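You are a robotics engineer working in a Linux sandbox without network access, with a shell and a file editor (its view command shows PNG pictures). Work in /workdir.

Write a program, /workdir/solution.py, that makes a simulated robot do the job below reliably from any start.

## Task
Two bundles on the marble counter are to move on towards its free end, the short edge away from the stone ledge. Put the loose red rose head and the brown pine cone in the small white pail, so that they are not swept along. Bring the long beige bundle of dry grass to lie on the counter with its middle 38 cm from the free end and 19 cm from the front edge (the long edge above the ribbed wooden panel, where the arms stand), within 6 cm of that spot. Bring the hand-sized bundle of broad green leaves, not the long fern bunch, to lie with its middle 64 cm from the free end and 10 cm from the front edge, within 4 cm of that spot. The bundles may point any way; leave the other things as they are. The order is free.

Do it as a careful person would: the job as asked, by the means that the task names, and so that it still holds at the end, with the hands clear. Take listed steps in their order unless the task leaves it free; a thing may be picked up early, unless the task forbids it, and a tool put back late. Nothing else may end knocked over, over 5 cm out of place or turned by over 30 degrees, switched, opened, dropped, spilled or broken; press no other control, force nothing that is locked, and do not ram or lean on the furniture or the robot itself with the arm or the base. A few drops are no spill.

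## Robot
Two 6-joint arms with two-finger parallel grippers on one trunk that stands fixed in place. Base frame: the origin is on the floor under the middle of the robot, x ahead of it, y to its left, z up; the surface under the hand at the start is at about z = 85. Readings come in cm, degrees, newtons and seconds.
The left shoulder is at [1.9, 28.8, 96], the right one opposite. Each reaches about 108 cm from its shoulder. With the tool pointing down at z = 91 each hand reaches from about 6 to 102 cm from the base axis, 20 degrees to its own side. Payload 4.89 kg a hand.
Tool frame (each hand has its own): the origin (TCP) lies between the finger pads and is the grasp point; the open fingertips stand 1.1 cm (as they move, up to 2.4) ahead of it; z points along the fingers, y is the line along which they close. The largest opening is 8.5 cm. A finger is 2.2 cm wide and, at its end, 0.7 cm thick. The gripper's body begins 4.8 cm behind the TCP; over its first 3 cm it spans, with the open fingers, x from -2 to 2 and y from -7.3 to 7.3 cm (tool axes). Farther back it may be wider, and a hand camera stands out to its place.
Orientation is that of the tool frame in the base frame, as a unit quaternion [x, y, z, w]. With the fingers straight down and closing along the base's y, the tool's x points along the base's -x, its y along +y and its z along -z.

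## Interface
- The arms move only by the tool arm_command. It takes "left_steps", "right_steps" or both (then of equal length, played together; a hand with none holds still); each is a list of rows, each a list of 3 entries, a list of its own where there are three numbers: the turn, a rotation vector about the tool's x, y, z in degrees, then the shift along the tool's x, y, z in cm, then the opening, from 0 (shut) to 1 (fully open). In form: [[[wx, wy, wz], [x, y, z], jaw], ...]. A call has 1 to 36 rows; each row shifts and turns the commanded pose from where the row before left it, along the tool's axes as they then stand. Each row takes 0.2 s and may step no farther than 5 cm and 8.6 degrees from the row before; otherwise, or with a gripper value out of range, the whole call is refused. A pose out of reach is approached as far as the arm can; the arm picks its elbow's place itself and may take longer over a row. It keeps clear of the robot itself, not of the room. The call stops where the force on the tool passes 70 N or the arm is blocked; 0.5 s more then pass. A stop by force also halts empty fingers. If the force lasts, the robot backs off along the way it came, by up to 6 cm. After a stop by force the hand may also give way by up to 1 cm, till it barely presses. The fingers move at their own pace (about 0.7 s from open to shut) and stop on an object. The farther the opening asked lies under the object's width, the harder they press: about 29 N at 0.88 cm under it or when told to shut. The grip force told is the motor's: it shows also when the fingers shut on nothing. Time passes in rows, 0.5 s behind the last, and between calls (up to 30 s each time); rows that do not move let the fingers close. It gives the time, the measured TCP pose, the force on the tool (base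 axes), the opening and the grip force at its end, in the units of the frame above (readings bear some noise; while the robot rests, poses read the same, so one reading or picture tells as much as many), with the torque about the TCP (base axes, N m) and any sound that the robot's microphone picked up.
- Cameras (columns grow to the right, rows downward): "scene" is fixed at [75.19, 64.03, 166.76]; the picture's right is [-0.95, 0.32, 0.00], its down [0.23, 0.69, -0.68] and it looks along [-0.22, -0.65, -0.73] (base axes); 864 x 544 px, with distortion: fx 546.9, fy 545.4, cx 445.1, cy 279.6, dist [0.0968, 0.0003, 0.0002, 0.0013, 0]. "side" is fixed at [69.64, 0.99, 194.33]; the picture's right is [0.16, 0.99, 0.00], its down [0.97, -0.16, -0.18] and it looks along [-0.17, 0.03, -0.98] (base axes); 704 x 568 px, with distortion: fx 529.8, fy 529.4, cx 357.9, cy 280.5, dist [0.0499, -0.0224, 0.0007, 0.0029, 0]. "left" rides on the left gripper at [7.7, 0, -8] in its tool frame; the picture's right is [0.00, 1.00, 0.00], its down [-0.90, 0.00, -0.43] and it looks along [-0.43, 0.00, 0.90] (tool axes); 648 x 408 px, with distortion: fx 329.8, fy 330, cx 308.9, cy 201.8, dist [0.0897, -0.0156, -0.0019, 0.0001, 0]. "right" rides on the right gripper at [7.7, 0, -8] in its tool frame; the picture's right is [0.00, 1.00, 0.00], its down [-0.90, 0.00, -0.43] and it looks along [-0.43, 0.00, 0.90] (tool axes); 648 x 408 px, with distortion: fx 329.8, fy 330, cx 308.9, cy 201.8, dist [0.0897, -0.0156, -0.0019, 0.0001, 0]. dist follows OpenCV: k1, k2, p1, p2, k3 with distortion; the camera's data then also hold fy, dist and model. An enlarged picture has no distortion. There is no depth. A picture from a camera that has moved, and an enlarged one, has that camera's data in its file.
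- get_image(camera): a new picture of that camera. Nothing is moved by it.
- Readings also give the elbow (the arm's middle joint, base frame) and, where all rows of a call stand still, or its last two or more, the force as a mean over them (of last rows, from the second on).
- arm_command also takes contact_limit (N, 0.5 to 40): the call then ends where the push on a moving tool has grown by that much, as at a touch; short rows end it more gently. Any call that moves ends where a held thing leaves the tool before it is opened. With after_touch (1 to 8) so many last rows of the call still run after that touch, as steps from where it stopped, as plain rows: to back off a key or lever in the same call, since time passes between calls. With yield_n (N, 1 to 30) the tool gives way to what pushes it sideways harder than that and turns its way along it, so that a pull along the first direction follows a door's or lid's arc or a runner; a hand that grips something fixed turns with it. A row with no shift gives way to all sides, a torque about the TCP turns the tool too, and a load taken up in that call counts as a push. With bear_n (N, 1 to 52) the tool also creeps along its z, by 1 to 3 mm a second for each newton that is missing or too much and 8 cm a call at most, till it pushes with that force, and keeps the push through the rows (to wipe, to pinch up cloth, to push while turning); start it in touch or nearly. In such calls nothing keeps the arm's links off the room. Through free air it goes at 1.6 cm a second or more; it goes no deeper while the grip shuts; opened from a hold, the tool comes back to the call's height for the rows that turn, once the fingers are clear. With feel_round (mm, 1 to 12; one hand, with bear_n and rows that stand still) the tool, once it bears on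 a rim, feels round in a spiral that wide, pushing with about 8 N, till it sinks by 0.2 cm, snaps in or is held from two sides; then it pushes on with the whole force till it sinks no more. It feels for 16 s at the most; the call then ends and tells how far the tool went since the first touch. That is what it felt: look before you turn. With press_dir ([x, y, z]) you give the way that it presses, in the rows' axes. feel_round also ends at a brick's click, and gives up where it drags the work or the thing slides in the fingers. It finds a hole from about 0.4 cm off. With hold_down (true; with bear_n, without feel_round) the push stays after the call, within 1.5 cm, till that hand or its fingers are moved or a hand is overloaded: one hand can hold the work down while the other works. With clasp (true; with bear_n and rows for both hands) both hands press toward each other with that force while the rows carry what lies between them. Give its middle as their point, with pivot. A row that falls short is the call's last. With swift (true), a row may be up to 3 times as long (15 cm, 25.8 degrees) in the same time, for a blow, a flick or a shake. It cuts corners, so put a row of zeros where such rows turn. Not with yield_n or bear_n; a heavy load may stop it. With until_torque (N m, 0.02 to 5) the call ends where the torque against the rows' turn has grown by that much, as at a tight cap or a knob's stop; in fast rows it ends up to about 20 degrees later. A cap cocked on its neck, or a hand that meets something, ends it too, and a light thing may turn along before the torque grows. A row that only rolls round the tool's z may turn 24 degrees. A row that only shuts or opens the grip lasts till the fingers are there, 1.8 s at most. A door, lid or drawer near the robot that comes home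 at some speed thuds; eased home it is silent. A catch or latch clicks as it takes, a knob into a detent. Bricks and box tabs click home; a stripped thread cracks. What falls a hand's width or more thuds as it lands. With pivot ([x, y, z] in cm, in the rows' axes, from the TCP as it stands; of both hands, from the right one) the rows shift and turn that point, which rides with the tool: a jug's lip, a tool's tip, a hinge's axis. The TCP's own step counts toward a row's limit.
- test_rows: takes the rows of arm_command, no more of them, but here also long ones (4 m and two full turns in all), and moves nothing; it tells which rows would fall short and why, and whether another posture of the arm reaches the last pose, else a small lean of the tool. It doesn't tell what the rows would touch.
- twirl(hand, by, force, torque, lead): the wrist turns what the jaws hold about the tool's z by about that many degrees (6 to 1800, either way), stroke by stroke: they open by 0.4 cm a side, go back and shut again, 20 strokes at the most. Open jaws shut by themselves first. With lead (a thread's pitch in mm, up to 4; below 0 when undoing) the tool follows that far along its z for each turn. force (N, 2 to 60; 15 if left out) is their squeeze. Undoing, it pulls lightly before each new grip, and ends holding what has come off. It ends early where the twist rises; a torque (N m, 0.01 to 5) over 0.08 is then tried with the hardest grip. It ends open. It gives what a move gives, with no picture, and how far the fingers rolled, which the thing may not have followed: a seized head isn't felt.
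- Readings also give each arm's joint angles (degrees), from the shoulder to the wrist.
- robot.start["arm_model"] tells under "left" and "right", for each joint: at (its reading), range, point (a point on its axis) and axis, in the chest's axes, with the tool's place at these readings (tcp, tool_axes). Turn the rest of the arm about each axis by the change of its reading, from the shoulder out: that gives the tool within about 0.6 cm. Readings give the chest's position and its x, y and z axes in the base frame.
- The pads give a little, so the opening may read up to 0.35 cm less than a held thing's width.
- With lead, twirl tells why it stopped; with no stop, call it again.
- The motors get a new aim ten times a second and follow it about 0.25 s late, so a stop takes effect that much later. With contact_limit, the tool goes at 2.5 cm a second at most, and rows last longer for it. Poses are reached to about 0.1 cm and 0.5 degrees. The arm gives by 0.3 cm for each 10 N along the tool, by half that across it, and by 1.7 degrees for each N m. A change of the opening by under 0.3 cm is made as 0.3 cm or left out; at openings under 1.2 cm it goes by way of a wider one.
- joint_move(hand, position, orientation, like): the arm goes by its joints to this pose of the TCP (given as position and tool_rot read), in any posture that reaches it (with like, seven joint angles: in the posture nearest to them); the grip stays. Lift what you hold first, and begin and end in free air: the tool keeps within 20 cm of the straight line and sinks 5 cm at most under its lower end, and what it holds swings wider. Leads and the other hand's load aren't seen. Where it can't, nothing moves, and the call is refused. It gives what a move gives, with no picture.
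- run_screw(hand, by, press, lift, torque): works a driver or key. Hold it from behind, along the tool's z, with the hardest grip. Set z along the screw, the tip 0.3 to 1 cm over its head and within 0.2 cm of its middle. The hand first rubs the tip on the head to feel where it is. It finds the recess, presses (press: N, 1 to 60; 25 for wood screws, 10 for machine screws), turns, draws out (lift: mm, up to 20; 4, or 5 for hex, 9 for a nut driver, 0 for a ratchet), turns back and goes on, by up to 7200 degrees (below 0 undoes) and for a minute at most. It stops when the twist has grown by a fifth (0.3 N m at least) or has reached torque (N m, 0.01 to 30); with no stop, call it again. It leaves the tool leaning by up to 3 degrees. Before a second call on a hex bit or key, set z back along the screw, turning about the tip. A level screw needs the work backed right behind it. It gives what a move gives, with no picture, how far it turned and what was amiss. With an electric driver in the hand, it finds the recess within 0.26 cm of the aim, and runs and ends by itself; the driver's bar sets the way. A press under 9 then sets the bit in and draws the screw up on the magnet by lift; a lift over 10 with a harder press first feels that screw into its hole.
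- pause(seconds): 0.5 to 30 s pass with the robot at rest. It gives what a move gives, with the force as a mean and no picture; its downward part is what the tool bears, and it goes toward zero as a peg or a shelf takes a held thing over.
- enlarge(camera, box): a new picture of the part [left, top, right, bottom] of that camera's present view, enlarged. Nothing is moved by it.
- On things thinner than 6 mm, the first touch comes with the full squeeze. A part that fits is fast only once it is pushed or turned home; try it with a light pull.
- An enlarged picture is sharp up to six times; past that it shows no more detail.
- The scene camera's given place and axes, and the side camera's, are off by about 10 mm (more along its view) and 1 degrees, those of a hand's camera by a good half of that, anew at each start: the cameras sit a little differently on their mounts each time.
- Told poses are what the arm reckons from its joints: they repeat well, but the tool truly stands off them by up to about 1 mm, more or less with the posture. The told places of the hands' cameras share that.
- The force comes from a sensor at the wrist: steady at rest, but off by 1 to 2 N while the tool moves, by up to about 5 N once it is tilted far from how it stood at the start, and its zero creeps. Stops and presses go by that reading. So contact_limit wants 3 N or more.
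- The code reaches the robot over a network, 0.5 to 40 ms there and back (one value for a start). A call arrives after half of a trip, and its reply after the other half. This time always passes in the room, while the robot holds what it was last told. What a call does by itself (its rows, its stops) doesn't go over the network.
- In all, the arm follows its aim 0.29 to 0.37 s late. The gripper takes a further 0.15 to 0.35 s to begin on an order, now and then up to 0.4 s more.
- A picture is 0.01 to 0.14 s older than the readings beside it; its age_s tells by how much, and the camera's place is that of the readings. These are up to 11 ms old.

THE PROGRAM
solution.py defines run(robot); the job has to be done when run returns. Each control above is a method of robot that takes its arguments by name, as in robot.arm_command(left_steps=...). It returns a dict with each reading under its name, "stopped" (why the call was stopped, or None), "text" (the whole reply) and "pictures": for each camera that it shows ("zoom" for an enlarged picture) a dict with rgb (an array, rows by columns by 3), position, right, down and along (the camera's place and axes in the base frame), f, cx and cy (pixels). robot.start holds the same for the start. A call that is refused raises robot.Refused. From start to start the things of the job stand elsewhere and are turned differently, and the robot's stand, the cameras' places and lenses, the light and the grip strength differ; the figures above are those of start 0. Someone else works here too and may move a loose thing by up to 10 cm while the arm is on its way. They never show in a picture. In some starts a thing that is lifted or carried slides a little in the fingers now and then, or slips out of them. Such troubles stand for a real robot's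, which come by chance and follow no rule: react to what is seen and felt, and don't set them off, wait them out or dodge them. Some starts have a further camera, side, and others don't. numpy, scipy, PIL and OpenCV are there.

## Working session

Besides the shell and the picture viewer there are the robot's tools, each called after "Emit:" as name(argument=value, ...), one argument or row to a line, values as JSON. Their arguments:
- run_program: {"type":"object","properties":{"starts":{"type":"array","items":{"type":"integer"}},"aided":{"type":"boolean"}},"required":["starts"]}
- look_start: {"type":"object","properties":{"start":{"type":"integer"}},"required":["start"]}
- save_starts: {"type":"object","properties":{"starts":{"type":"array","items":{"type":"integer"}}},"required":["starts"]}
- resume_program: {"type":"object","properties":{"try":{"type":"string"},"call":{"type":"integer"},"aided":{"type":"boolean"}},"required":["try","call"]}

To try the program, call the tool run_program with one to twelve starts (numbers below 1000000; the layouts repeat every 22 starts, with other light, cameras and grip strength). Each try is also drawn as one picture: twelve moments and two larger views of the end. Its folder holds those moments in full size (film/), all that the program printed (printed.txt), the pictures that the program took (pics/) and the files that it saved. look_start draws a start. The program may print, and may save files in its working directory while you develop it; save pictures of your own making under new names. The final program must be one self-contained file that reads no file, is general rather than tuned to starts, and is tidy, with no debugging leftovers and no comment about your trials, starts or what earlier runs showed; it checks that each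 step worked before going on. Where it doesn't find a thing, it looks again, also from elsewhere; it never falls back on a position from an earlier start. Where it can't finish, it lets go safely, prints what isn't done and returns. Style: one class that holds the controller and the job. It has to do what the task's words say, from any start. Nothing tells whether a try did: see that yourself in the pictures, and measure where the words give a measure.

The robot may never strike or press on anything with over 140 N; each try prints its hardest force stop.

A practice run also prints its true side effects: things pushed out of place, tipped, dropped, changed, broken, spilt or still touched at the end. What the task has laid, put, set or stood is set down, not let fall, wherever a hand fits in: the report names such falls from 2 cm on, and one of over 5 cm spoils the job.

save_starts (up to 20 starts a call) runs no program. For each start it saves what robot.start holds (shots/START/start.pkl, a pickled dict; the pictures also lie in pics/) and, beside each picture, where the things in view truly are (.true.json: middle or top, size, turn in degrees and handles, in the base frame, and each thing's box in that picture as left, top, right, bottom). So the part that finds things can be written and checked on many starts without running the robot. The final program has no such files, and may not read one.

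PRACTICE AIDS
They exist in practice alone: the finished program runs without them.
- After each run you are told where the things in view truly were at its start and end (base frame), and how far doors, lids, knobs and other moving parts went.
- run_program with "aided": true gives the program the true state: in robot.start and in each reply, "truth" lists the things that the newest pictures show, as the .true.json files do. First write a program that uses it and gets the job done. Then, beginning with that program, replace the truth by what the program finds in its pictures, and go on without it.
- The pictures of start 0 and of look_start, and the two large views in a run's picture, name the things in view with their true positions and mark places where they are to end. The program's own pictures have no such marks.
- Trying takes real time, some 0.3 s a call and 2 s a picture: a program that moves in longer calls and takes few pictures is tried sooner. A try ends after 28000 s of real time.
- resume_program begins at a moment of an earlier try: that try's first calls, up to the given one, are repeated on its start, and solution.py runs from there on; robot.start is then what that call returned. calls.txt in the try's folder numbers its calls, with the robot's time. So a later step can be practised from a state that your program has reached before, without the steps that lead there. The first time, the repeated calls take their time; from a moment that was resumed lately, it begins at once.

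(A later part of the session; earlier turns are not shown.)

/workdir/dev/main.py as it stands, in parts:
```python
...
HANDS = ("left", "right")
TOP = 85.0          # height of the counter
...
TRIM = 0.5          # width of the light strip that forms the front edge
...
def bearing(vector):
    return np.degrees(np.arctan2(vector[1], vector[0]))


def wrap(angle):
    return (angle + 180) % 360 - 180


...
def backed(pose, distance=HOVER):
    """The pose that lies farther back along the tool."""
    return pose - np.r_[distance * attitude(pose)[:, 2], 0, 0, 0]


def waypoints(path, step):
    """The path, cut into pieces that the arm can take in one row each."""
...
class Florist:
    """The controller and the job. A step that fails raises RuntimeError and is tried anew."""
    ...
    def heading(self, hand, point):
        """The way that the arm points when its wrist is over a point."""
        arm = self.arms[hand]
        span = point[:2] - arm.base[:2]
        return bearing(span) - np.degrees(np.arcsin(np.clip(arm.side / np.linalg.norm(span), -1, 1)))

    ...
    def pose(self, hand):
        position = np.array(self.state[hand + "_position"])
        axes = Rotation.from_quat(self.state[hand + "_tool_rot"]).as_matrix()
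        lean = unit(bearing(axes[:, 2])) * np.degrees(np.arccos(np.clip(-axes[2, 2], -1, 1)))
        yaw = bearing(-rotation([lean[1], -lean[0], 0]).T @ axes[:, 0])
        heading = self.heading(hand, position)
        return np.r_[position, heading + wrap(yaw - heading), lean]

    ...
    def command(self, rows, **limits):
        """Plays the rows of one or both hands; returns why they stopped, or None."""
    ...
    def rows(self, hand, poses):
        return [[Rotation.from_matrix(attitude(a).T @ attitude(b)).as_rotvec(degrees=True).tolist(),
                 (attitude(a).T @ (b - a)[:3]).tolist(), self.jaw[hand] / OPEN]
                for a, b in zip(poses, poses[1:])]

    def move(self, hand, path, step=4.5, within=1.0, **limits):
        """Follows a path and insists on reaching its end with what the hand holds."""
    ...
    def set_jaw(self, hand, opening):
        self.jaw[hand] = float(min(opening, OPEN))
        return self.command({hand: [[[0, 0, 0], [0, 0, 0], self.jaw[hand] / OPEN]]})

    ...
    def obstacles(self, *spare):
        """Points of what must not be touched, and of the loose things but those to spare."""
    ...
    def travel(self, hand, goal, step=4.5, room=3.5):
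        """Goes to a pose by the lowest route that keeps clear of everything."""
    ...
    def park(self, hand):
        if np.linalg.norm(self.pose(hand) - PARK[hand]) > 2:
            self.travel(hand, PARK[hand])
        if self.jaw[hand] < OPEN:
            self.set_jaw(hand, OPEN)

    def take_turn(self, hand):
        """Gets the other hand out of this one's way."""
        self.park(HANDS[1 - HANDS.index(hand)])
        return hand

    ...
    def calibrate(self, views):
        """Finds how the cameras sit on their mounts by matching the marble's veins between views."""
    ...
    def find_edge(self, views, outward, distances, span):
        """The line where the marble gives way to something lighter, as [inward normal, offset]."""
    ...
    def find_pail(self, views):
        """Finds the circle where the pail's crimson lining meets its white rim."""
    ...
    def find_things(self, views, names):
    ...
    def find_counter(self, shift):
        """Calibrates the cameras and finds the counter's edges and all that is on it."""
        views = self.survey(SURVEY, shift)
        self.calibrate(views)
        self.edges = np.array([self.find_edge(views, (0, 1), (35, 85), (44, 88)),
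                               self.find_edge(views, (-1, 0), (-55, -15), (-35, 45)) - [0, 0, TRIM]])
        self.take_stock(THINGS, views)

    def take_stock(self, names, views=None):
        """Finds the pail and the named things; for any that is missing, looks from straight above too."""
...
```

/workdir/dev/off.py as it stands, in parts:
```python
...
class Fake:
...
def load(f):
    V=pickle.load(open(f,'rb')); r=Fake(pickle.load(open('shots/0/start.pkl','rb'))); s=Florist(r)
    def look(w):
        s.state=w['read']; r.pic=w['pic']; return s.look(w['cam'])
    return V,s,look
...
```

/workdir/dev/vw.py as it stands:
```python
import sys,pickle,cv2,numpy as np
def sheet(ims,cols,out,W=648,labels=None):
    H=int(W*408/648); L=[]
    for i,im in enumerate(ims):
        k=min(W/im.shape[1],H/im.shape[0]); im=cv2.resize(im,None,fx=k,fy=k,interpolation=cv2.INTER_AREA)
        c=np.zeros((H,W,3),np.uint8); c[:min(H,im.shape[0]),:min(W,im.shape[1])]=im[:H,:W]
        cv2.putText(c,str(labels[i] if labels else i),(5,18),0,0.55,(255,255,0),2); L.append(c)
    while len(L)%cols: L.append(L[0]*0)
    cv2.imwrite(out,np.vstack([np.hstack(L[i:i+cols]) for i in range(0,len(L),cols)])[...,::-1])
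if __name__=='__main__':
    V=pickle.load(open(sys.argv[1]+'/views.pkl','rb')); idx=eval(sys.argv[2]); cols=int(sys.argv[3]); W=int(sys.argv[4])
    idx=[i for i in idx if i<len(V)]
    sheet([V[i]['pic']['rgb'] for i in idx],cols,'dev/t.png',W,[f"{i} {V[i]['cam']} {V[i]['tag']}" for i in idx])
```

View /workdir/runs/024_start143/film.png

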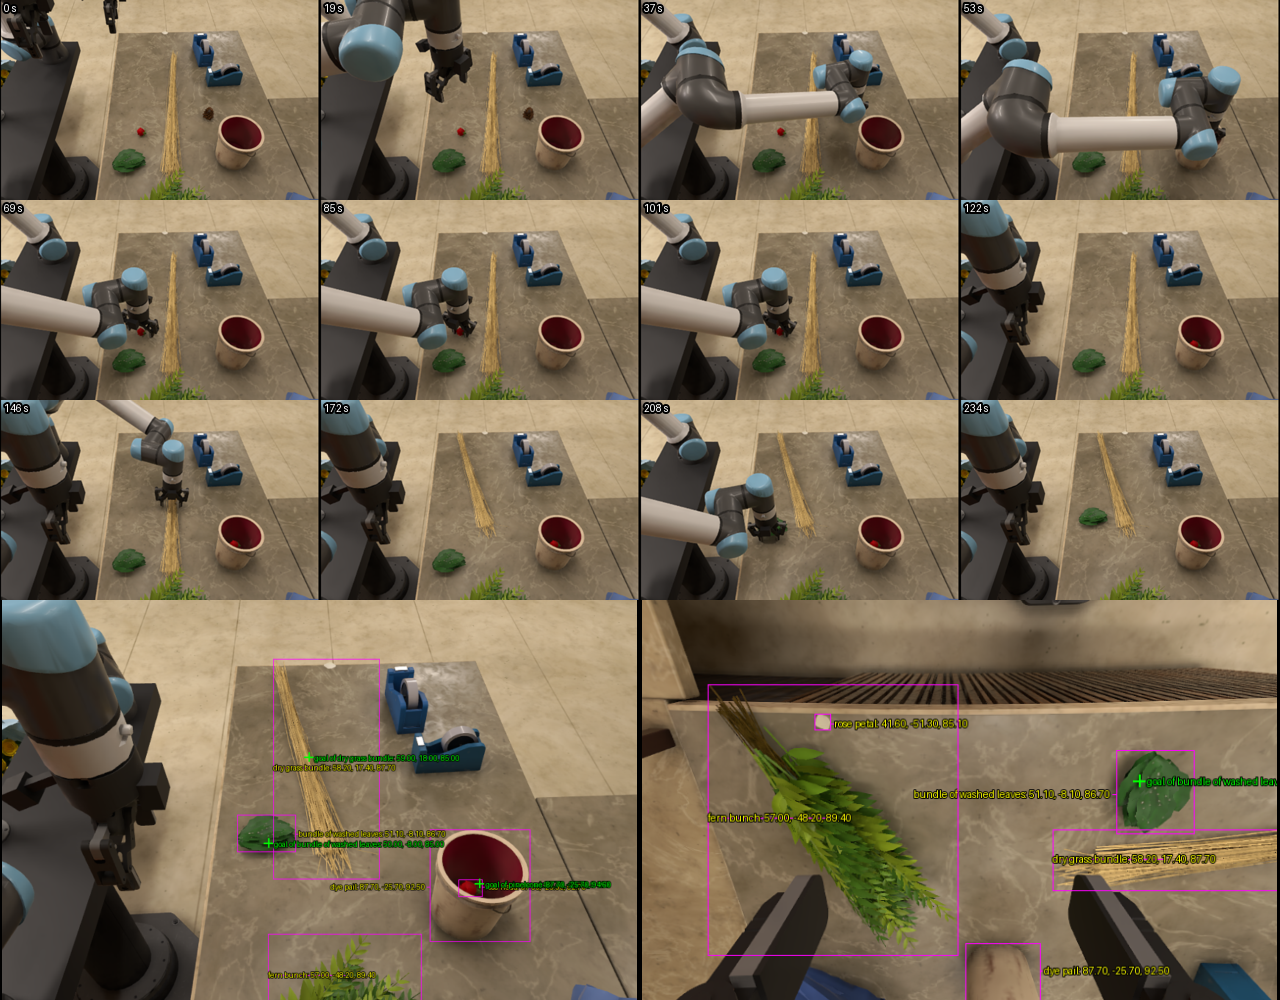

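Emit:
run_program(
  starts=[145,146,147,148,149,150,151,152,153,154],
)

```text
start 145: the program ran to its end; ended at 322 s after 224 calls; force stops 0; side effects: none; picture: runs/025_start145/film.png
truly, at the start (base frame, cm): rose head middle [38.3, -8.9, 86.7], turned 126.0 degrees; dye pail middle [89.5, -24.9, 92.5], turned -72.0 degrees; pine cone middle [89.8, -7.9, 87.8], turned 16.0 degrees; dry grass bundle middle [62.0, 3.0, 87.7], turned 0.0 degrees; marble counter top [49.0, 10.0, 85.0], turned -90.0 degrees; bundle of washed leaves middle [45.4, -22.7, 86.7], turned 0.0 degrees
truly, at the end (base frame, cm): rose head middle [88.8, -27.2, 87.1], turned 91.0 degrees; dye pail middle [89.5, -24.9, 92.5], turned -72.0 degrees; pine cone middle [91.3, -23.0, 88.2], turned 37.0 degrees; dry grass bundle middle [53.1, 22.1, 87.7], turned 16.0 degrees; marble counter top [49.0, 10.0, 85.0], turned -90.0 degrees; bundle of washed leaves middle [45.8, -3.3, 86.7], turned -14.0 degrees; fern bunch middle [52.0, -43.2, 89.4], turned -90.0 degrees; rose petal middle [36.6, -46.3, 85.1], turned 110.0 degrees; rose petal middle [62.2, 60.3, 85.2], turned -100.0 degrees
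truly, parts that move: blue tape dispenser roll turns from 0 (shut) to 360 (open) degrees: -0 at the start, -0 to -0 on the way, -0 at the end; blue small tape dispenser roll turns from 0 (shut) to 360 (open) degrees: -0 at the start, -0 to -0 on the way, -0 at the end
stow cone: it slipped in the fingers
Done.

start 146: the program ran to its end; ended at 466 s after 359 calls; force stops 0; side effects: none; picture: runs/025_start146/film.png
truly, at the start (base frame, cm): rose head middle [45.6, 4.7, 86.7], turned -35.0 degrees; dye pail middle [82.5, -14.8, 92.5], turned -88.0 degrees; pine cone middle [86.5, 2.1, 87.8], turned 148.0 degrees; dry grass bundle middle [62.0, 3.0, 87.7], turned 0.0 degrees; marble counter top [49.0, 10.0, 85.0], turned -90.0 degrees; bundle of washed leaves middle [45.4, -22.7, 86.7], turned 0.0 degrees
truly, at the end (base frame, cm): rose head middle [79.3, -12.8, 87.2], turned 118.0 degrees; dye pail middle [82.5, -15.0, 92.5], turned -88.0 degrees; pine cone middle [84.9, -15.4, 86.8], turned -168.0 degrees; dry grass bundle middle [52.8, 22.5, 87.7], turned 18.0 degrees; marble counter top [49.0, 10.0, 85.0], turned -90.0 degrees; bundle of washed leaves middle [53.0, -1.9, 87.5], turned -13.0 degrees; fern bunch middle [50.6, -46.4, 90.3], turned -71.0 degrees; rose petal middle [36.5, -46.3, 85.1], turned 110.0 degrees; rose petal middle [62.2, 60.2, 85.2], turned -100.0 degrees
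truly, parts that move: blue tape dispenser roll turns from 0 (shut) to 360 (open) degrees: -0 at the start, -0 to -0 on the way, -0 at the end; blue small tape dispenser roll turns from 0 (shut) to 360 (open) degrees: -0 at the start, -0 to -0 on the way, -0 at the end
push_leaves: the right hand stopped short: stopped in row 12 (right hand): the force on the tool changed by as much as was asked; the commanded pose now lies on the row's line, as far along as the tool got
push_leaves: there is no room for a hand
push_leaves: there is no room for a hand
push_leaves: there is no room for a hand
Not done: the bundle of leaves is not at its place.

start 147: the program ran to its end; ended at 244 s after 179 calls; force stops 0; side effects: none; picture: runs/025_start147/film.png
truly, at the start (base frame, cm): rose head middle [39.3, 9.1, 86.7], turned 31.0 degrees; dye pail middle [86.3, -14.9, 92.5], turned 24.0 degrees; pine cone middle [86.0, 9.4, 87.8], turned 158.0 degrees; dry grass bundle middle [62.0, 3.0, 87.7], turned 0.0 degrees; marble counter top [49.0, 10.0, 85.0], turned -90.0 degrees; bundle of washed leaves middle [45.4, -22.7, 86.7], turned 0.0 degrees
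truly, at the end (base frame, cm): rose head middle [88.6, -16.2, 86.9], turned 59.0 degrees; dye pail middle [86.4, -14.9, 92.5], turned 23.0 degrees; pine cone middle [87.0, -11.8, 88.2], turned -130.0 degrees; dry grass bundle middle [53.3, 22.6, 87.7], turned 16.0 degrees; marble counter top [49.0, 10.0, 85.0], turned -90.0 degrees; bundle of washed leaves middle [46.0, -3.1, 86.7], turned -15.0 degrees; fern bunch middle [52.0, -43.2, 89.4], turned -90.0 degrees; rose petal middle [36.6, -46.3, 85.1], turned 110.0 degrees; rose petal middle [62.2, 60.3, 85.2], turned -100.0 degrees
truly, parts that move: blue tape dispenser roll turns from 0 (shut) to 360 (open) degrees: -0 at the start, -0 to -0 on the way, -0 at the end; blue small tape dispenser roll turns from 0 (shut) to 360 (open) degrees: -0 at the start, -0 to -0 on the way, -0 at the end
Done.

start 148: the program ran to its end; ended at 250 s after 180 calls; force stops 0; side effects: none; picture: runs/025_start148/film.png
truly, at the start (base frame, cm): rose head middle [46.6, 8.6, 86.7], turned 95.0 degrees; dye pail middle [98.4, -22.4, 92.5], turned -89.0 degrees; pine cone middle [79.5, -18.6, 87.8], turned -94.0 degrees; dry grass bundle middle [62.0, -2.0, 87.7], turned 0.0 degrees; marble counter top [49.0, 5.0, 85.0], turned -90.0 degrees; bundle of washed leaves middle [46.9, -26.9, 86.7], turned -172.0 degrees; fern bunch middle [52.0, -48.2, 89.4], turned -90.0 degrees
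truly, at the end (base frame, cm): rose head middle [99.6, -19.3, 86.6], turned -174.0 degrees; dye pail middle [98.5, -22.4, 92.5], turned -89.0 degrees; pine cone middle [97.2, -25.3, 86.8], turned 50.0 degrees; dry grass bundle middle [53.3, 17.7, 87.7], turned 14.0 degrees; marble counter top [49.0, 5.0, 85.0], turned -90.0 degrees; bundle of washed leaves middle [45.4, -7.8, 86.7], turned 175.0 degrees; fern bunch middle [52.0, -48.2, 89.4], turned -90.0 degrees; rose petal middle [36.5, -51.3, 85.1], turned 110.0 degrees; rose petal middle [62.2, 55.2, 85.2], turned -100.0 degrees
truly, parts that move: blue tape dispenser roll turns from 0 (shut) to 360 (open) degrees: -0 at the start, -0 to -0 on the way, -0 at the end; blue small tape dispenser roll turns from 0 (shut) to 360 (open) degrees: -0 at the start, -0 to -0 on the way, -0 at the end
Done.

start 149: the program ran to its end; ended at 901 s after 558 calls; force stops 0; side effects: none; picture: runs/025_start149/film.png
truly, at the start (base frame, cm): rose head middle [53.1, 1.0, 86.7], turned 141.0 degrees; dye pail middle [90.9, -24.0, 92.5], turned -57.0 degrees; pine cone middle [81.7, 5.4, 87.8], turned -89.0 degrees; dry grass bundle middle [67.0, 3.0, 87.7], turned 0.0 degrees; marble counter top [54.0, 10.0, 85.0], turned -90.0 degrees; bundle of washed leaves middle [50.4, -22.7, 86.7], turned 0.0 degrees
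truly, at the end (base frame, cm): rose head middle [93.3, -21.0, 87.1], turned 122.0 degrees; dye pail middle [91.1, -24.0, 92.5], turned -57.0 degrees; pine cone middle [89.9, -25.5, 86.8], turned 118.0 degrees; dry grass bundle middle [58.4, 22.2, 87.7], turned 16.0 degrees; marble counter top [54.0, 10.0, 85.0], turned -90.0 degrees; bundle of washed leaves middle [51.3, -2.9, 86.7], turned -2.0 degrees; rose petal middle [41.6, -46.3, 85.1], turned 110.0 degrees; fern bunch middle [57.0, -43.2, 89.4], turned -90.0 degrees
truly, parts that move: blue tape dispenser roll turns from 0 (shut) to 360 (open) degrees: -0 at the start, -0 to -0 on the way, -0 at the end; blue small tape dispenser roll turns from 0 (shut) to 360 (open) degrees: -0 at the start, -0 to -0 on the way, -0 at the end
stow rose: it or the pail has not been found
stow rose: it or the pail has not been found
stow rose: it or the pail has not been found
stow rose: it or the pail has not been found
stow rose: it or the pail has not been found
stow rose: it or the pail has not been found
stow rose: it or the pail has not been found
stow rose: it or the pail has not been found
Done.

start 150: the program ran to its end; ended at 248 s after 181 calls; force stops 0; side effects: none; picture: runs/025_start150/film.png
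truly, at the start (base frame, cm): rose head middle [41.6, 4.0, 86.7], turned 179.0 degrees; dye pail middle [96.9, 2.7, 92.5], turned -13.0 degrees; pine cone middle [76.8, 15.8, 87.8], turned -174.0 degrees; dry grass bundle middle [62.0, 8.0, 87.7], turned 0.0 degrees; marble counter top [49.0, 15.0, 85.0], turned -90.0 degrees; bundle of washed leaves middle [44.0, -14.6, 86.7], turned 176.0 degrees; rose petal middle [36.6, -41.3, 85.1], turned 110.0 degrees; fern bunch middle [52.0, -38.2, 89.4], turned -90.0 degrees
truly, at the end (base frame, cm): rose head middle [96.0, 6.1, 87.0], turned -73.0 degrees; dye pail middle [96.8, 2.7, 92.5], turned -13.0 degrees; pine cone middle [97.7, 1.5, 86.8], turned 12.0 degrees; dry grass bundle middle [53.1, 27.6, 87.7], turned 16.0 degrees; marble counter top [49.0, 15.0, 85.0], turned -90.0 degrees; bundle of washed leaves middle [45.2, 2.2, 86.7], turned 163.0 degrees; fern bunch middle [52.0, -38.2, 89.4], turned -90.0 degrees; rose petal middle [36.6, -41.3, 85.1], turned 110.0 degrees
truly, parts that move: blue tape dispenser roll turns from 0 (shut) to 360 (open) degrees: -0 at the start, -0 to -0 on the way, -0 at the end; blue small tape dispenser roll turns from 0 (shut) to 360 (open) degrees: -0 at the start, -0 to -0 on the way, -0 at the end
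Done.

start 151: the program ran to its end; ended at 350 s after 256 calls; force stops 0; side effects: none; picture: runs/025_start151/film.png
truly, at the start (base frame, cm): rose head middle [54.1, 6.1, 86.7], turned 163.0 degrees; dye pail middle [87.9, -21.5, 92.5], turned -4.0 degrees; pine cone middle [80.1, -6.8, 87.8], turned -92.0 degrees; dry grass bundle middle [67.0, 3.0, 87.7], turned 0.0 degrees; marble counter top [54.0, 10.0, 85.0], turned -90.0 degrees; bundle of washed leaves middle [54.5, -20.9, 86.7], turned 88.0 degrees
truly, at the end (base frame, cm): rose head middle [87.8, -22.4, 87.1], turned -168.0 degrees; dye pail middle [87.9, -21.5, 92.5], turned -4.0 degrees; pine cone middle [85.5, -20.2, 88.3], turned 142.0 degrees; dry grass bundle middle [58.3, 22.3, 87.7], turned 14.0 degrees; marble counter top [54.0, 10.0, 85.0], turned -90.0 degrees; bundle of washed leaves middle [49.0, -3.2, 86.7], turned 107.0 degrees; fern bunch middle [53.1, -46.2, 89.4], turned -101.0 degrees; rose petal middle [41.6, -46.3, 85.1], turned 110.0 degrees
truly, parts that move: blue tape dispenser roll turns from 0 (shut) to 360 (open) degrees: -0 at the start, -0 to -0 on the way, -0 at the end; blue small tape dispenser roll turns from 0 (shut) to 360 (open) degrees: -0 at the start, -0 to -0 on the way, -0 at the end
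stow cone: it slipped in the fingers
stow cone: the right hand stopped short: stopped in row 14 (right hand): the force on the tool changed by as much as was asked; the commanded pose now lies on the row's line, as far along as the tool got
Done.

start 152: the program ran to its end; ended at 316 s after 230 calls; force stops 0; side effects: none; picture: runs/025_start152/film.png
truly, at the start (base frame, cm): rose head middle [37.8, 3.4, 86.7], turned -153.0 degrees; dye pail middle [86.2, -3.0, 92.5], turned 179.0 degrees; pine cone middle [77.4, -28.1, 87.8], turned -11.0 degrees; dry grass bundle middle [62.0, -2.0, 87.7], turned 0.0 degrees; marble counter top [49.0, 5.0, 85.0], turned -90.0 degrees; bundle of washed leaves middle [45.4, -27.7, 86.7], turned 0.0 degrees
truly, at the end (base frame, cm): rose head middle [84.7, -6.0, 86.6], turned 150.0 degrees; dye pail middle [86.2, -3.0, 92.5], turned 179.0 degrees; pine cone middle [87.7, -1.6, 86.8], turned -4.0 degrees; dry grass bundle middle [53.1, 17.5, 87.7], turned 16.0 degrees; marble counter top [49.0, 5.0, 85.0], turned -90.0 degrees; bundle of washed leaves middle [46.2, -7.9, 86.7], turned -2.0 degrees; fern bunch middle [52.0, -48.2, 89.4], turned -90.0 degrees; rose petal middle [36.6, -51.3, 85.1], turned 110.0 degrees; rose petal middle [62.2, 55.3, 85.2], turned -100.0 degrees
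truly, parts that move: blue tape dispenser roll turns from 0 (shut) to 360 (open) degrees: -0 at the start, -0 to -0 on the way, -0 at the end; blue small tape dispenser roll turns from 0 (shut) to 360 (open) degrees: -0 at the start, -0 to -0 on the way, -0 at the end
stow cone: it slipped in the fingers
Done.

start 153: the program ran to its end; ended at 253 s after 179 calls; force stops 0; side effects: none; picture: runs/025_start153/film.png
truly, at the start (base frame, cm): rose head middle [52.0, 0.4, 86.7], turned -3.0 degrees; dye pail middle [90.3, -0.7, 92.5], turned 8.0 degrees; pine cone middle [73.2, -21.2, 87.8], turned 119.0 degrees; dry grass bundle middle [62.0, 3.0, 87.7], turned 0.0 degrees; marble counter top [49.0, 10.0, 85.0], turned -90.0 degrees; bundle of washed leaves middle [45.4, -22.7, 86.7], turned 0.0 degrees; fern bunch middle [52.0, -43.2, 89.4], turned -90.0 degrees; blue tape dispenser roll middle [80.6, 35.5, 92.1], turned to -0.0 degrees (shut 0.0, open 360.0); rose petal middle [36.5, -46.3, 85.1], turned 110.0 degrees
truly, at the end (base frame, cm): rose head middle [88.8, -3.5, 87.0], turned -139.0 degrees; dye pail middle [90.3, -0.7, 92.5], turned 8.0 degrees; pine cone middle [89.6, 0.2, 86.8], turned 48.0 degrees; dry grass bundle middle [53.1, 22.4, 87.7], turned 16.0 degrees; marble counter top [49.0, 10.0, 85.0], turned -90.0 degrees; bundle of washed leaves middle [46.2, -2.8, 86.7], turned -2.0 degrees; fern bunch middle [52.0, -43.2, 89.4], turned -90.0 degrees; rose petal middle [36.5, -46.3, 85.1], turned 110.0 degrees; rose petal middle [62.2, 60.2, 85.2], turned -100.0 degrees
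truly, parts that move: blue tape dispenser roll turns from 0 (shut) to 360 (open) degrees: -0 at the start, -0 to -0 on the way, -0 at the end; blue small tape dispenser roll turns from 0 (shut) to 360 (open) degrees: -0 at the start, -0 to -0 on the way, -0 at the end
Done.

start 154: the program ran to its end; ended at 280 s after 209 calls; force stops 0; side effects: none; picture: runs/025_start154/film.png
truly, at the start (base frame, cm): rose head middle [39.9, -5.7, 86.7], turned 116.0 degrees; dye pail middle [81.3, -0.6, 92.5], turned 65.0 degrees; pine cone middle [74.0, -16.8, 87.8], turned 121.0 degrees; dry grass bundle middle [62.0, 3.0, 87.7], turned 0.0 degrees; marble counter top [49.0, 10.0, 85.0], turned -90.0 degrees; bundle of washed leaves middle [45.4, -22.7, 86.7], turned 0.0 degrees; fern bunch middle [52.0, -43.2, 89.4], turned -90.0 degrees
truly, at the end (base frame, cm): rose head middle [80.2, -1.1, 87.1], turned 103.0 degrees; dye pail middle [81.4, -0.7, 92.5], turned 65.0 degrees; pine cone middle [81.7, 1.9, 86.8], turned -102.0 degrees; dry grass bundle middle [53.4, 22.3, 87.7], turned 16.0 degrees; marble counter top [49.0, 10.0, 85.0], turned -90.0 degrees; bundle of washed leaves middle [45.8, -3.3, 86.7], turned -14.0 degrees; fern bunch middle [52.0, -43.2, 89.4], turned -90.0 degrees; rose petal middle [36.5, -46.3, 85.1], turned 110.0 degrees; rose petal middle [62.2, 60.2, 85.2], turned -100.0 degrees
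truly, parts that move: blue tape dispenser roll turns from 0 (shut) to 360 (open) degrees: -0 at the start, -0 to -0 on the way, -0 at the end; blue small tape dispenser roll turns from 0 (shut) to 360 (open) degrees: -0 at the start, -0 to -0 on the way, -0 at the end
stow cone: it has moved
Done.
```

View /workdir/runs/025_start146/film.png

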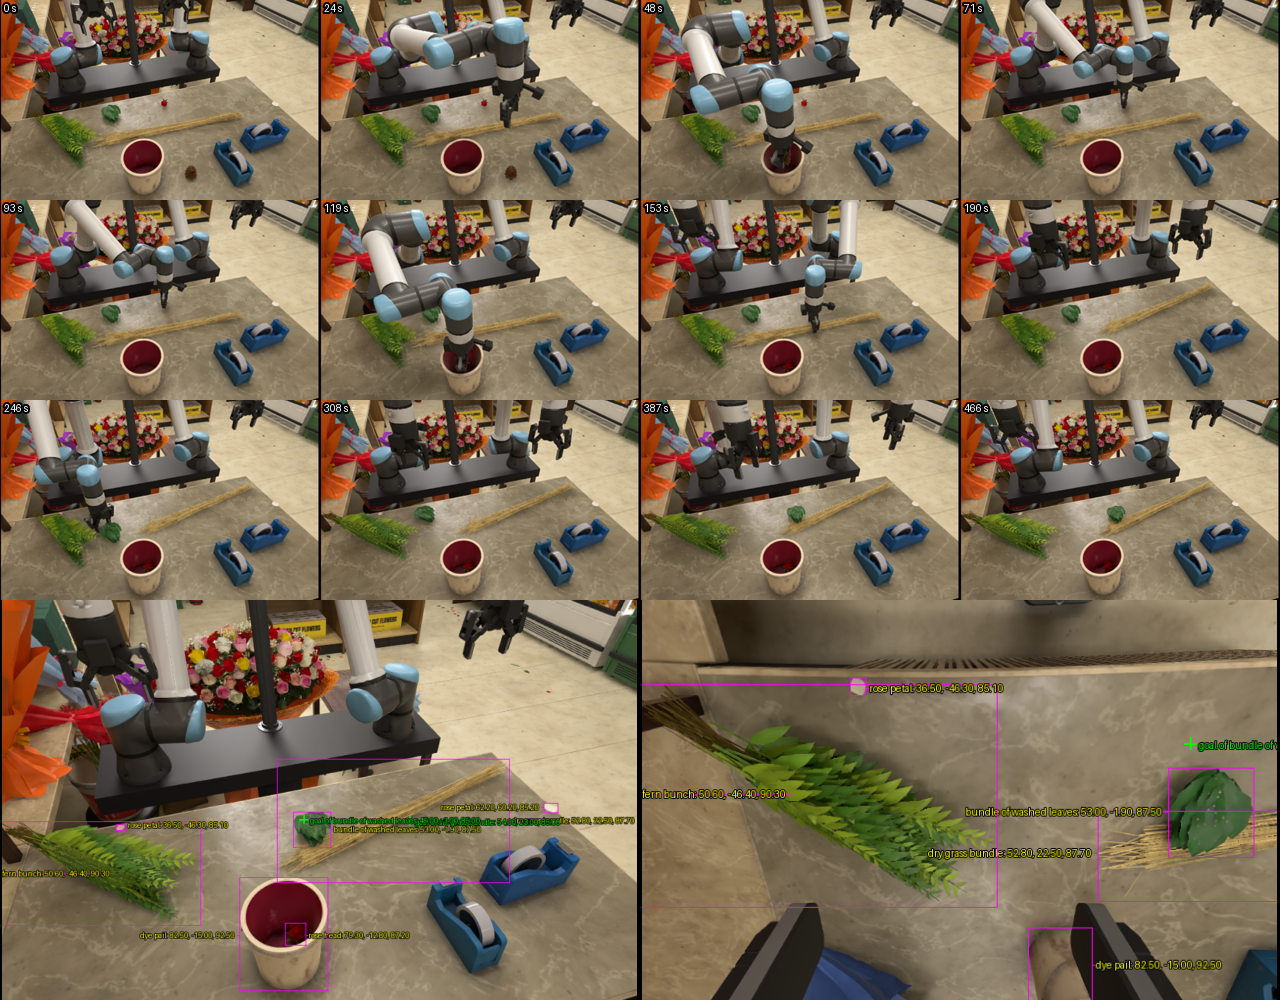

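```bash
cd /workdir && cat dev/main.py dev/tail.py > solution.py && ls runs/025_start146 runs/025_start146/pics | head -20
```

```text
runs/025_start146:
calls.txt
film
film.png
pics
printed.txt
solution.py

runs/025_start146/pics:
000_left.json
000_left.png
000_right.json
000_right.png
000_scene.json
000_scene.png
000_side.json
000_side.png
002_left.json
002_left.png
003_right.json
```

Emit:
run_program(
  starts=[146,149,151],
  aided=true,
)

```text
start 146: the program ran to its end; ended at 252 s after 180 calls; force stops 0; side effects: none; picture: runs/026_start146/film.png
truly, at the start (base frame, cm): rose head middle [45.6, 4.7, 86.7], turned -35.0 degrees; dye pail middle [82.5, -14.8, 92.5], turned -88.0 degrees; pine cone middle [86.5, 2.1, 87.8], turned 148.0 degrees; dry grass bundle middle [62.0, 3.0, 87.7], turned 0.0 degrees; marble counter top [49.0, 10.0, 85.0], turned -90.0 degrees; bundle of washed leaves middle [45.4, -22.7, 86.7], turned 0.0 degrees
truly, at the end (base frame, cm): rose head middle [84.9, -16.3, 87.1], turned -63.0 degrees; dye pail middle [82.5, -14.8, 92.5], turned -88.0 degrees; pine cone middle [81.9, -18.1, 88.2], turned -169.0 degrees; dry grass bundle middle [53.1, 22.1, 87.7], turned 16.0 degrees; marble counter top [49.0, 10.0, 85.0], turned -90.0 degrees; bundle of washed leaves middle [46.2, -3.0, 86.7], turned -2.0 degrees; fern bunch middle [52.0, -43.2, 89.4], turned -90.0 degrees; rose petal middle [36.5, -46.3, 85.1], turned 110.0 degrees; rose petal middle [62.2, 60.2, 85.2], turned -100.0 degrees
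truly, parts that move: blue tape dispenser roll turns from 0 (shut) to 360 (open) degrees: -0 at the start, -0 to -0 on the way, -0 at the end; blue small tape dispenser roll turns from 0 (shut) to 360 (open) degrees: -0 at the start, -0 to -0 on the way, -0 at the end
Done.

start 149: the program ran to its end; ended at 256 s after 180 calls; force stops 0; side effects: none; picture: runs/026_start149/film.png
truly, at the start (base frame, cm): rose head middle [53.1, 1.0, 86.7], turned 141.0 degrees; dye pail middle [90.9, -24.0, 92.5], turned -57.0 degrees; pine cone middle [81.7, 5.4, 87.8], turned -89.0 degrees; dry grass bundle middle [67.0, 3.0, 87.7], turned 0.0 degrees; marble counter top [54.0, 10.0, 85.0], turned -90.0 degrees; bundle of washed leaves middle [50.4, -22.7, 86.7], turned 0.0 degrees
truly, at the end (base frame, cm): rose head middle [89.2, -23.6, 87.1], turned -157.0 degrees; dye pail middle [91.0, -24.0, 92.5], turned -57.0 degrees; pine cone middle [94.0, -25.4, 88.2], turned 39.0 degrees; dry grass bundle middle [58.3, 22.2, 87.7], turned 16.0 degrees; marble counter top [54.0, 10.0, 85.0], turned -90.0 degrees; bundle of washed leaves middle [51.0, -3.0, 86.7], turned -14.0 degrees; rose petal middle [41.6, -46.3, 85.1], turned 110.0 degrees; fern bunch middle [57.0, -43.2, 89.4], turned -90.0 degrees
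truly, parts that move: blue tape dispenser roll turns from 0 (shut) to 360 (open) degrees: -0 at the start, -0 to -0 on the way, -0 at the end; blue small tape dispenser roll turns from 0 (shut) to 360 (open) degrees: -0 at the start, -0 to -0 on the way, -0 at the end
Done.

start 151: the program ran to its end; ended at 327 s after 224 calls; force stops 0; side effects: none; picture: runs/026_start151/film.png
truly, at the start (base frame, cm): rose head middle [54.1, 6.1, 86.7], turned 163.0 degrees; dye pail middle [87.9, -21.5, 92.5], turned -4.0 degrees; pine cone middle [80.1, -6.8, 87.8], turned -92.0 degrees; dry grass bundle middle [67.0, 3.0, 87.7], turned 0.0 degrees; marble counter top [54.0, 10.0, 85.0], turned -90.0 degrees; bundle of washed leaves middle [54.5, -20.9, 86.7], turned 88.0 degrees
truly, at the end (base frame, cm): rose head middle [85.0, -20.3, 86.9], turned -149.0 degrees; dye pail middle [87.9, -21.5, 92.5], turned -4.0 degrees; pine cone middle [88.0, -22.4, 88.2], turned -114.0 degrees; dry grass bundle middle [58.5, 22.1, 87.7], turned 15.0 degrees; marble counter top [54.0, 10.0, 85.0], turned -90.0 degrees; bundle of washed leaves middle [49.0, -3.7, 86.7], turned 108.0 degrees; rose petal middle [41.6, -46.3, 85.1], turned 110.0 degrees; fern bunch middle [57.0, -43.2, 89.4], turned -90.0 degrees
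truly, parts that move: blue tape dispenser roll turns from 0 (shut) to 360 (open) degrees: -0 at the start, -0 to -0 on the way, -0 at the end; blue small tape dispenser roll turns from 0 (shut) to 360 (open) degrees: -0 at the start, -0 to -0 on the way, -0 at the end
stow rose: it or the pail has not been found
Done.
```

```bash
cd /workdir && cp dev/main.py solution.py && cat > dev/rp.py <<'EOF'
import sys,json,os; sys.path.insert(0,'dev')
from off import *
from PIL import Image
CAM=np.array([[0,1,0],[-0.9026,0,-0.4305],[-0.4305,0,0.9026]])
def loadpics(run):
    r=Fake(pickle.load(open('shots/0/start.pkl','rb'))); s=Florist(r); V=[]
    for f in sorted(glob.glob(f'runs/{run}/pics/*.json')):
        n,cam=os.path.basename(f)[:-5].split('_')[:2]
        if int(n)==0 or cam not in HANDS or 'true' in f: continue
        d=json.load(open(f)); d['rgb']=np.array(Image.open(f[:-5]+'.png').convert('RGB'))
        R=np.array([d['right'],d['down'],d['along']]).T@CAM
        V.append(dict(n=int(n),cam=cam,pic=d,read={cam+'_position':np.array(d['position'])-R@[7.7,0,-8],cam+'_tool_rot':Rotation.from_matrix(R).as_quat(),cam+'_grip_width':8.5}))
    def look(w):
        s.state={**r.start,**w['read']}; r.pic=w['pic']; return s.look(w['cam'])
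    views=[look(w) for w in V[:10]]; s.calibrate(views)
    s.edges=np.array([s.find_edge(views,(0,1),(35,85),(44,88)),s.find_edge(views,(-1,0),(-55,-15),(-35,45))-[0,0,TRIM]])
    return V,s,look,views
def heightmap(s,k=4):
    O=s.obstacles(); im=np.zeros((85*k,130*k,3),np.uint8)
    for p in O.points[np.argsort(O.points[:,2])]:
        c=cv2.applyColorMap(np.uint8([[np.clip((p[2]-85)*11,0,255)]]),cv2.COLORMAP_JET)[0,0].tolist(); x,y=int((p[1]+62)*k),int((p[0]-27)*k); cv2.rectangle(im,(x-2,y-2),(x+2,y+2),c,-1)
    return im
EOF
python - <<'EOF'
import sys; sys.path.insert(0,'dev')
from rp import *
V,s,look,views=loadpics('025_start146')
print(len(V))
for i,w in enumerate(V):
    s.state={**s.robot.start,**w['read']}; p=s.pose(w['cam'])
    if i>=28 and p[2]<115 : print(i,w['n'],w['cam'],p.round(1))
EOF
grep -n "take_stock ->\|RAISED" runs/026_start151/log.txt | cut -c1-260 | head -5
```

```text
144
32 144 left [ 61.8   3.2  94.5 -95.6  -0.2   0. ]
43 184 right [ 48.  -19.8 110.6 -41.5  -0.1  -0.3]
44 186 right [ 42.8 -25.6 110.7 -41.9   0.1   0.2]
45 189 right [ 45.  -30.2  94.5 -90.3  -0.    0. ]
56 215 right [ 48.  -28.4 110.6 -34.3   0.   -0.1]
57 217 right [ 43.6 -34.8 110.7 -34.3   0.   -0. ]
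58 220 right [ 38.1 -35.7  94.5  30.3  -0.2   0.1]
69 245 right [ 59.8 -20.9 110.6 -35.3  -0.1   0.1]
70 247 right [ 55.  -27.6 110.6 -35.4   0.1   0.3]
71 251 right [ 66.  -24.4  94.5  -0.6  -0.1   0.1]
82 276 right [ 47.5 -22.5 110.6 -35.9  -0.1   0.1]
83 278 right [ 42.8 -29.1 110.6 -35.9  -0.    0.3]
84 281 right [  41.9  -33.9   94.4 -110.8   -0.     0.1]
95 307 right [ 56.7  -3.6 110.6 -37.1   0.2   0.1]
96 309 right [ 51.9  -9.9 110.7 -36.6  -0.4  -0.1]
97 313 right [ 54.7 -13.7  94.5 -83.1  -0.1   0. ]
108 337 right [ 55.4   1.5 110.6 -32.2   0.1   0.1]
109 339 right [ 51.3  -5.3 110.7 -32.2  -0.2   0.2]
120 359 right [ 55.4   1.5 110.5 -32.2   0.1  -0.3]
121 361 right [ 51.3  -5.2 110.6 -32.3  -0.1   0.1]
132 381 right [ 55.5   1.5 110.6 -32.1  -0.2   0.3]
133 383 right [ 51.3  -5.2 110.6 -32.2  -0.2   0.1]
24:take_stock -> {'cone': ([79.9, -6.8, 87.2], -164, 19), 'rose': ([53.8, 6.3, 86.7], 82, 8), 'grass': ([67.1, 3.3, 87.3], 84, 324), 'leaves': ([54.4, -20.8, 86.7], 108, 75)} {'grass': [59.0, 22.7], 'leaves': [49.9, -3.3]}
217:take_stock -> {'grass': ([67.3, 3.4, 87.3], 84, 307), 'leaves': ([54.4, -20.9, 86.7], 106, 74)} {'grass': [59.0, 22.7], 'leaves': [49.9, -3.3]}
249:take_stock -> {'grass': ([67.1, 3.4, 87.3], 84, 323), 'leaves': ([54.3, -20.8, 86.7], 108, 75)} {'grass': [59.0, 22.7], 'leaves': [49.9, -3.3]}
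299:take_stock -> {'grass': ([58.6, 22.7, 87.3], 100, 304), 'leaves': ([54.4, -20.8, 86.7], 108, 74)} {'grass': [59.0, 22.7], 'leaves': [49.9, -3.3]}
344:take_stock -> {'grass': ([58.7, 22.7, 87.3], 100, 302), 'leaves': ([49.0, -3.6, 86.7], 127, 74)} {'grass': [59.0, 22.7], 'leaves': [49.9, -3.3]}
```

```bash
cd /workdir && python - <<'EOF'
import sys; sys.path.insert(0,'dev')
from rp import *
from vw import sheet
V,s,look,views=loadpics('025_start146')
idx=[43,45,56,58,69,71,82,84,95,97,108,109]
sheet([V[i]['pic']['rgb'] for i in idx],4,'dev/t.png',390,[f"{i} #{V[i]['n']}" for i in idx])
for i in (43,56,69,82,95,108):
    vs=[look(w) for w in V[i-10:i]]; s.find_pail(vs); s.find_things(vs,['grass','leaves']); print(i,{n:t.middle.round(1) for n,t in s.things.items()})
EOF
sed -n '186,196p;218,226p;249,256p;279,286p' runs/025_start146/calls.txt | tr '\n' ';'
```

```text
43 {'grass': array([53.3, 22.9, 87.3]), 'leaves': array([ 45.2, -22.7,  86.7])}
56 {'grass': array([53.3, 22.9, 87.3]), 'leaves': array([ 45.6, -31.6,  86.7])}
69 {'grass': array([53.3, 22.7, 87.3]), 'leaves': array([ 57.3, -24.3,  86.7])}
82 {'grass': array([53.3, 22.8, 87.3]), 'leaves': array([ 45.1, -25.8,  86.7])}
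95 {'grass': array([53.1, 23. , 87.3]), 'leaves': array([54.2, -6.7, 86.7])}
108 {'grass': array([53.1, 23.1, 87.3]), 'leaves': array([53.2, -1.8, 86.7])}
186 230.7 s get_image;187 232.7 s arm_command;188 235.6 s arm_command;189 235.6 s get_image;190 239.1 s arm_command;191 246.5 s arm_command;192 248.5 s arm_command;193 251.6 s arm_command;194 253.1 s arm_command;195 254.7 s arm_command;196 254.7 s get_image;218 280.5 s arm_command;219 287.5 s arm_command;220 289.6 s arm_command;221 291.7 s arm_command;222 293.1 s arm_command;223 294.9 s arm_command;224 294.9 s get_image;225 294.9 s get_image;226 297.3 s arm_command;249 334.9 s arm_command;250 338.5 s arm_command;251 339.9 s arm_command;252 341.5 s arm_command;253 341.6 s get_image;254 341.6 s get_image;255 343.9 s arm_command;256 343.9 s get_image;279 381.4 s arm_command;280 383.0 s arm_command;281 383.0 s get_image;282 383.1 s get_image;283 384.6 s arm_command;284 384.6 s get_image;285 384.6 s get_image;286 387.3 s arm_command;
```

View /workdir/dev/t.png

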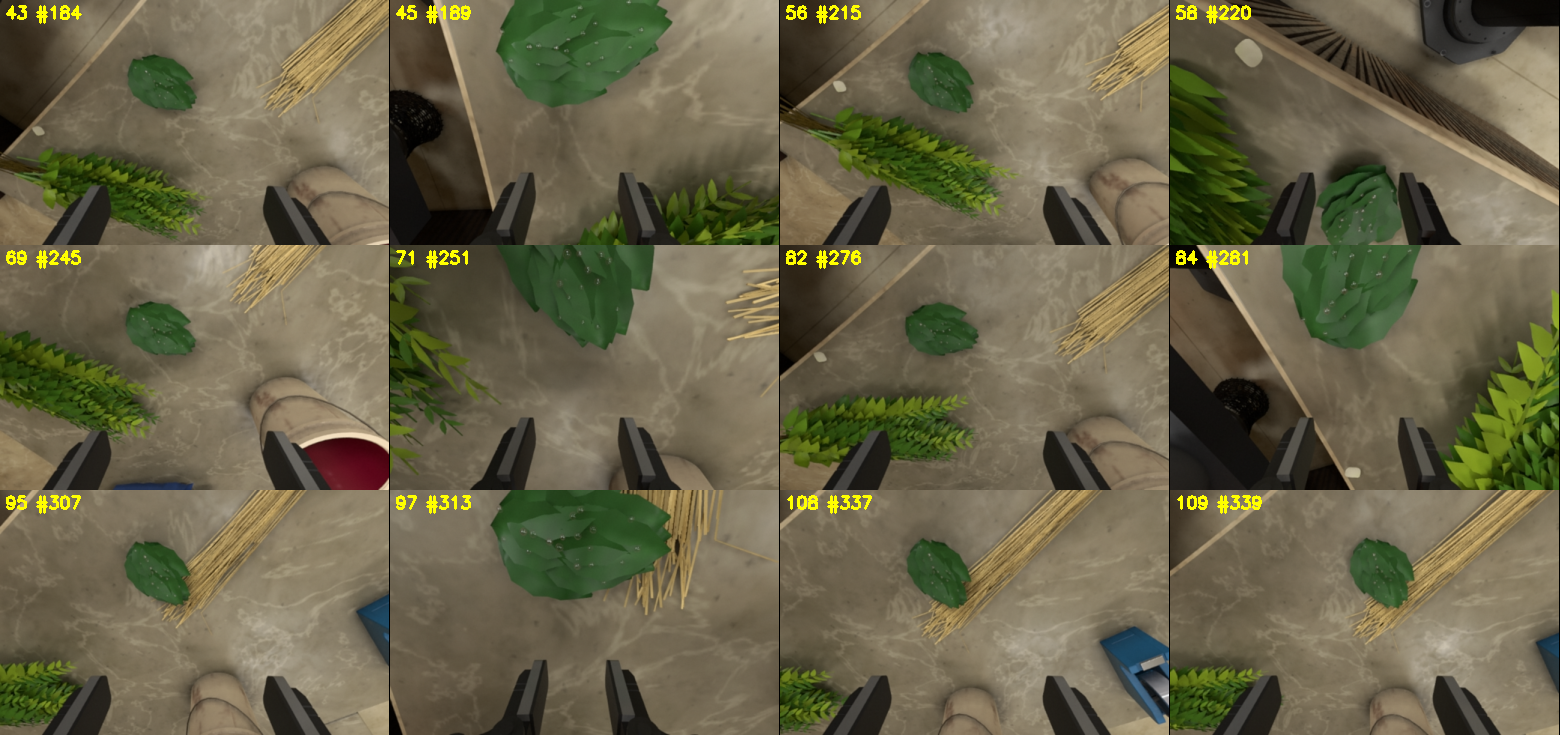

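```bash
cd /workdir && cat > dev/probe2.py <<'EOF'

def HOOK(job,L):
    job.find_counter(0); N='bundle of washed leaves'
    force={(45,-23):3,(41,-16):5,(44,-15):8}.get(tuple(np.round(L.truth[N]['centre'][:2]).astype(int)),4)
    force={0:3,1:5,2:8}[int(np.argmin([abs(job.pail[0]-x) for x in (81.3,93.5,87.7)]))]
    hand=job.take_turn('right')
    for d,opening in (((0,8),2.5),((4,6),0.0),((-5,5),2.5)):
        job.take_stock(['leaves','grass']); job.take_turn('right'); m=job.things['leaves'].middle; before=np.array(L.truth[N]['centre'])
        yaw=wrap(2*(bearing(job.things['leaves'].axis)+90-job.heading(hand,m)))/2+job.heading(hand,m)
        p=np.r_[m[:2],TOP+8,yaw,0,0]; job.set_jaw(hand,opening); job.travel(hand,p)
        job.command({hand:job.rows(hand,waypoints([job.pose(hand),p-[0,0,4,0,0,0]],0.2))},contact_limit=3)
        z=job.pose(hand)[2]; f0=job.state[hand+'_wrist_force']
        job.command({hand:job.rows(hand,[job.pose(hand)]*5)},bear_n=force)
        a=job.pose(hand); st=job.command({hand:job.rows(hand,waypoints([a,a+np.r_[d,0,0,0,0]],0.5))},bear_n=force)
        f1=job.state[hand+'_wrist_force']; b=job.pose(hand)
        job.move(hand,[backed(b)],step=2,within=3); job.park(hand); job.look(hand)
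        print(force,'N',d,'open',opening,'z',round(z,1),round(b[2],1),f0,f1,st,'moved',(np.array(L.truth[N]['centre'])-before).round(1))
EOF
cat dev/main.py dev/tail.py dev/probe2.py > solution.py
```

```text
(no output)
```

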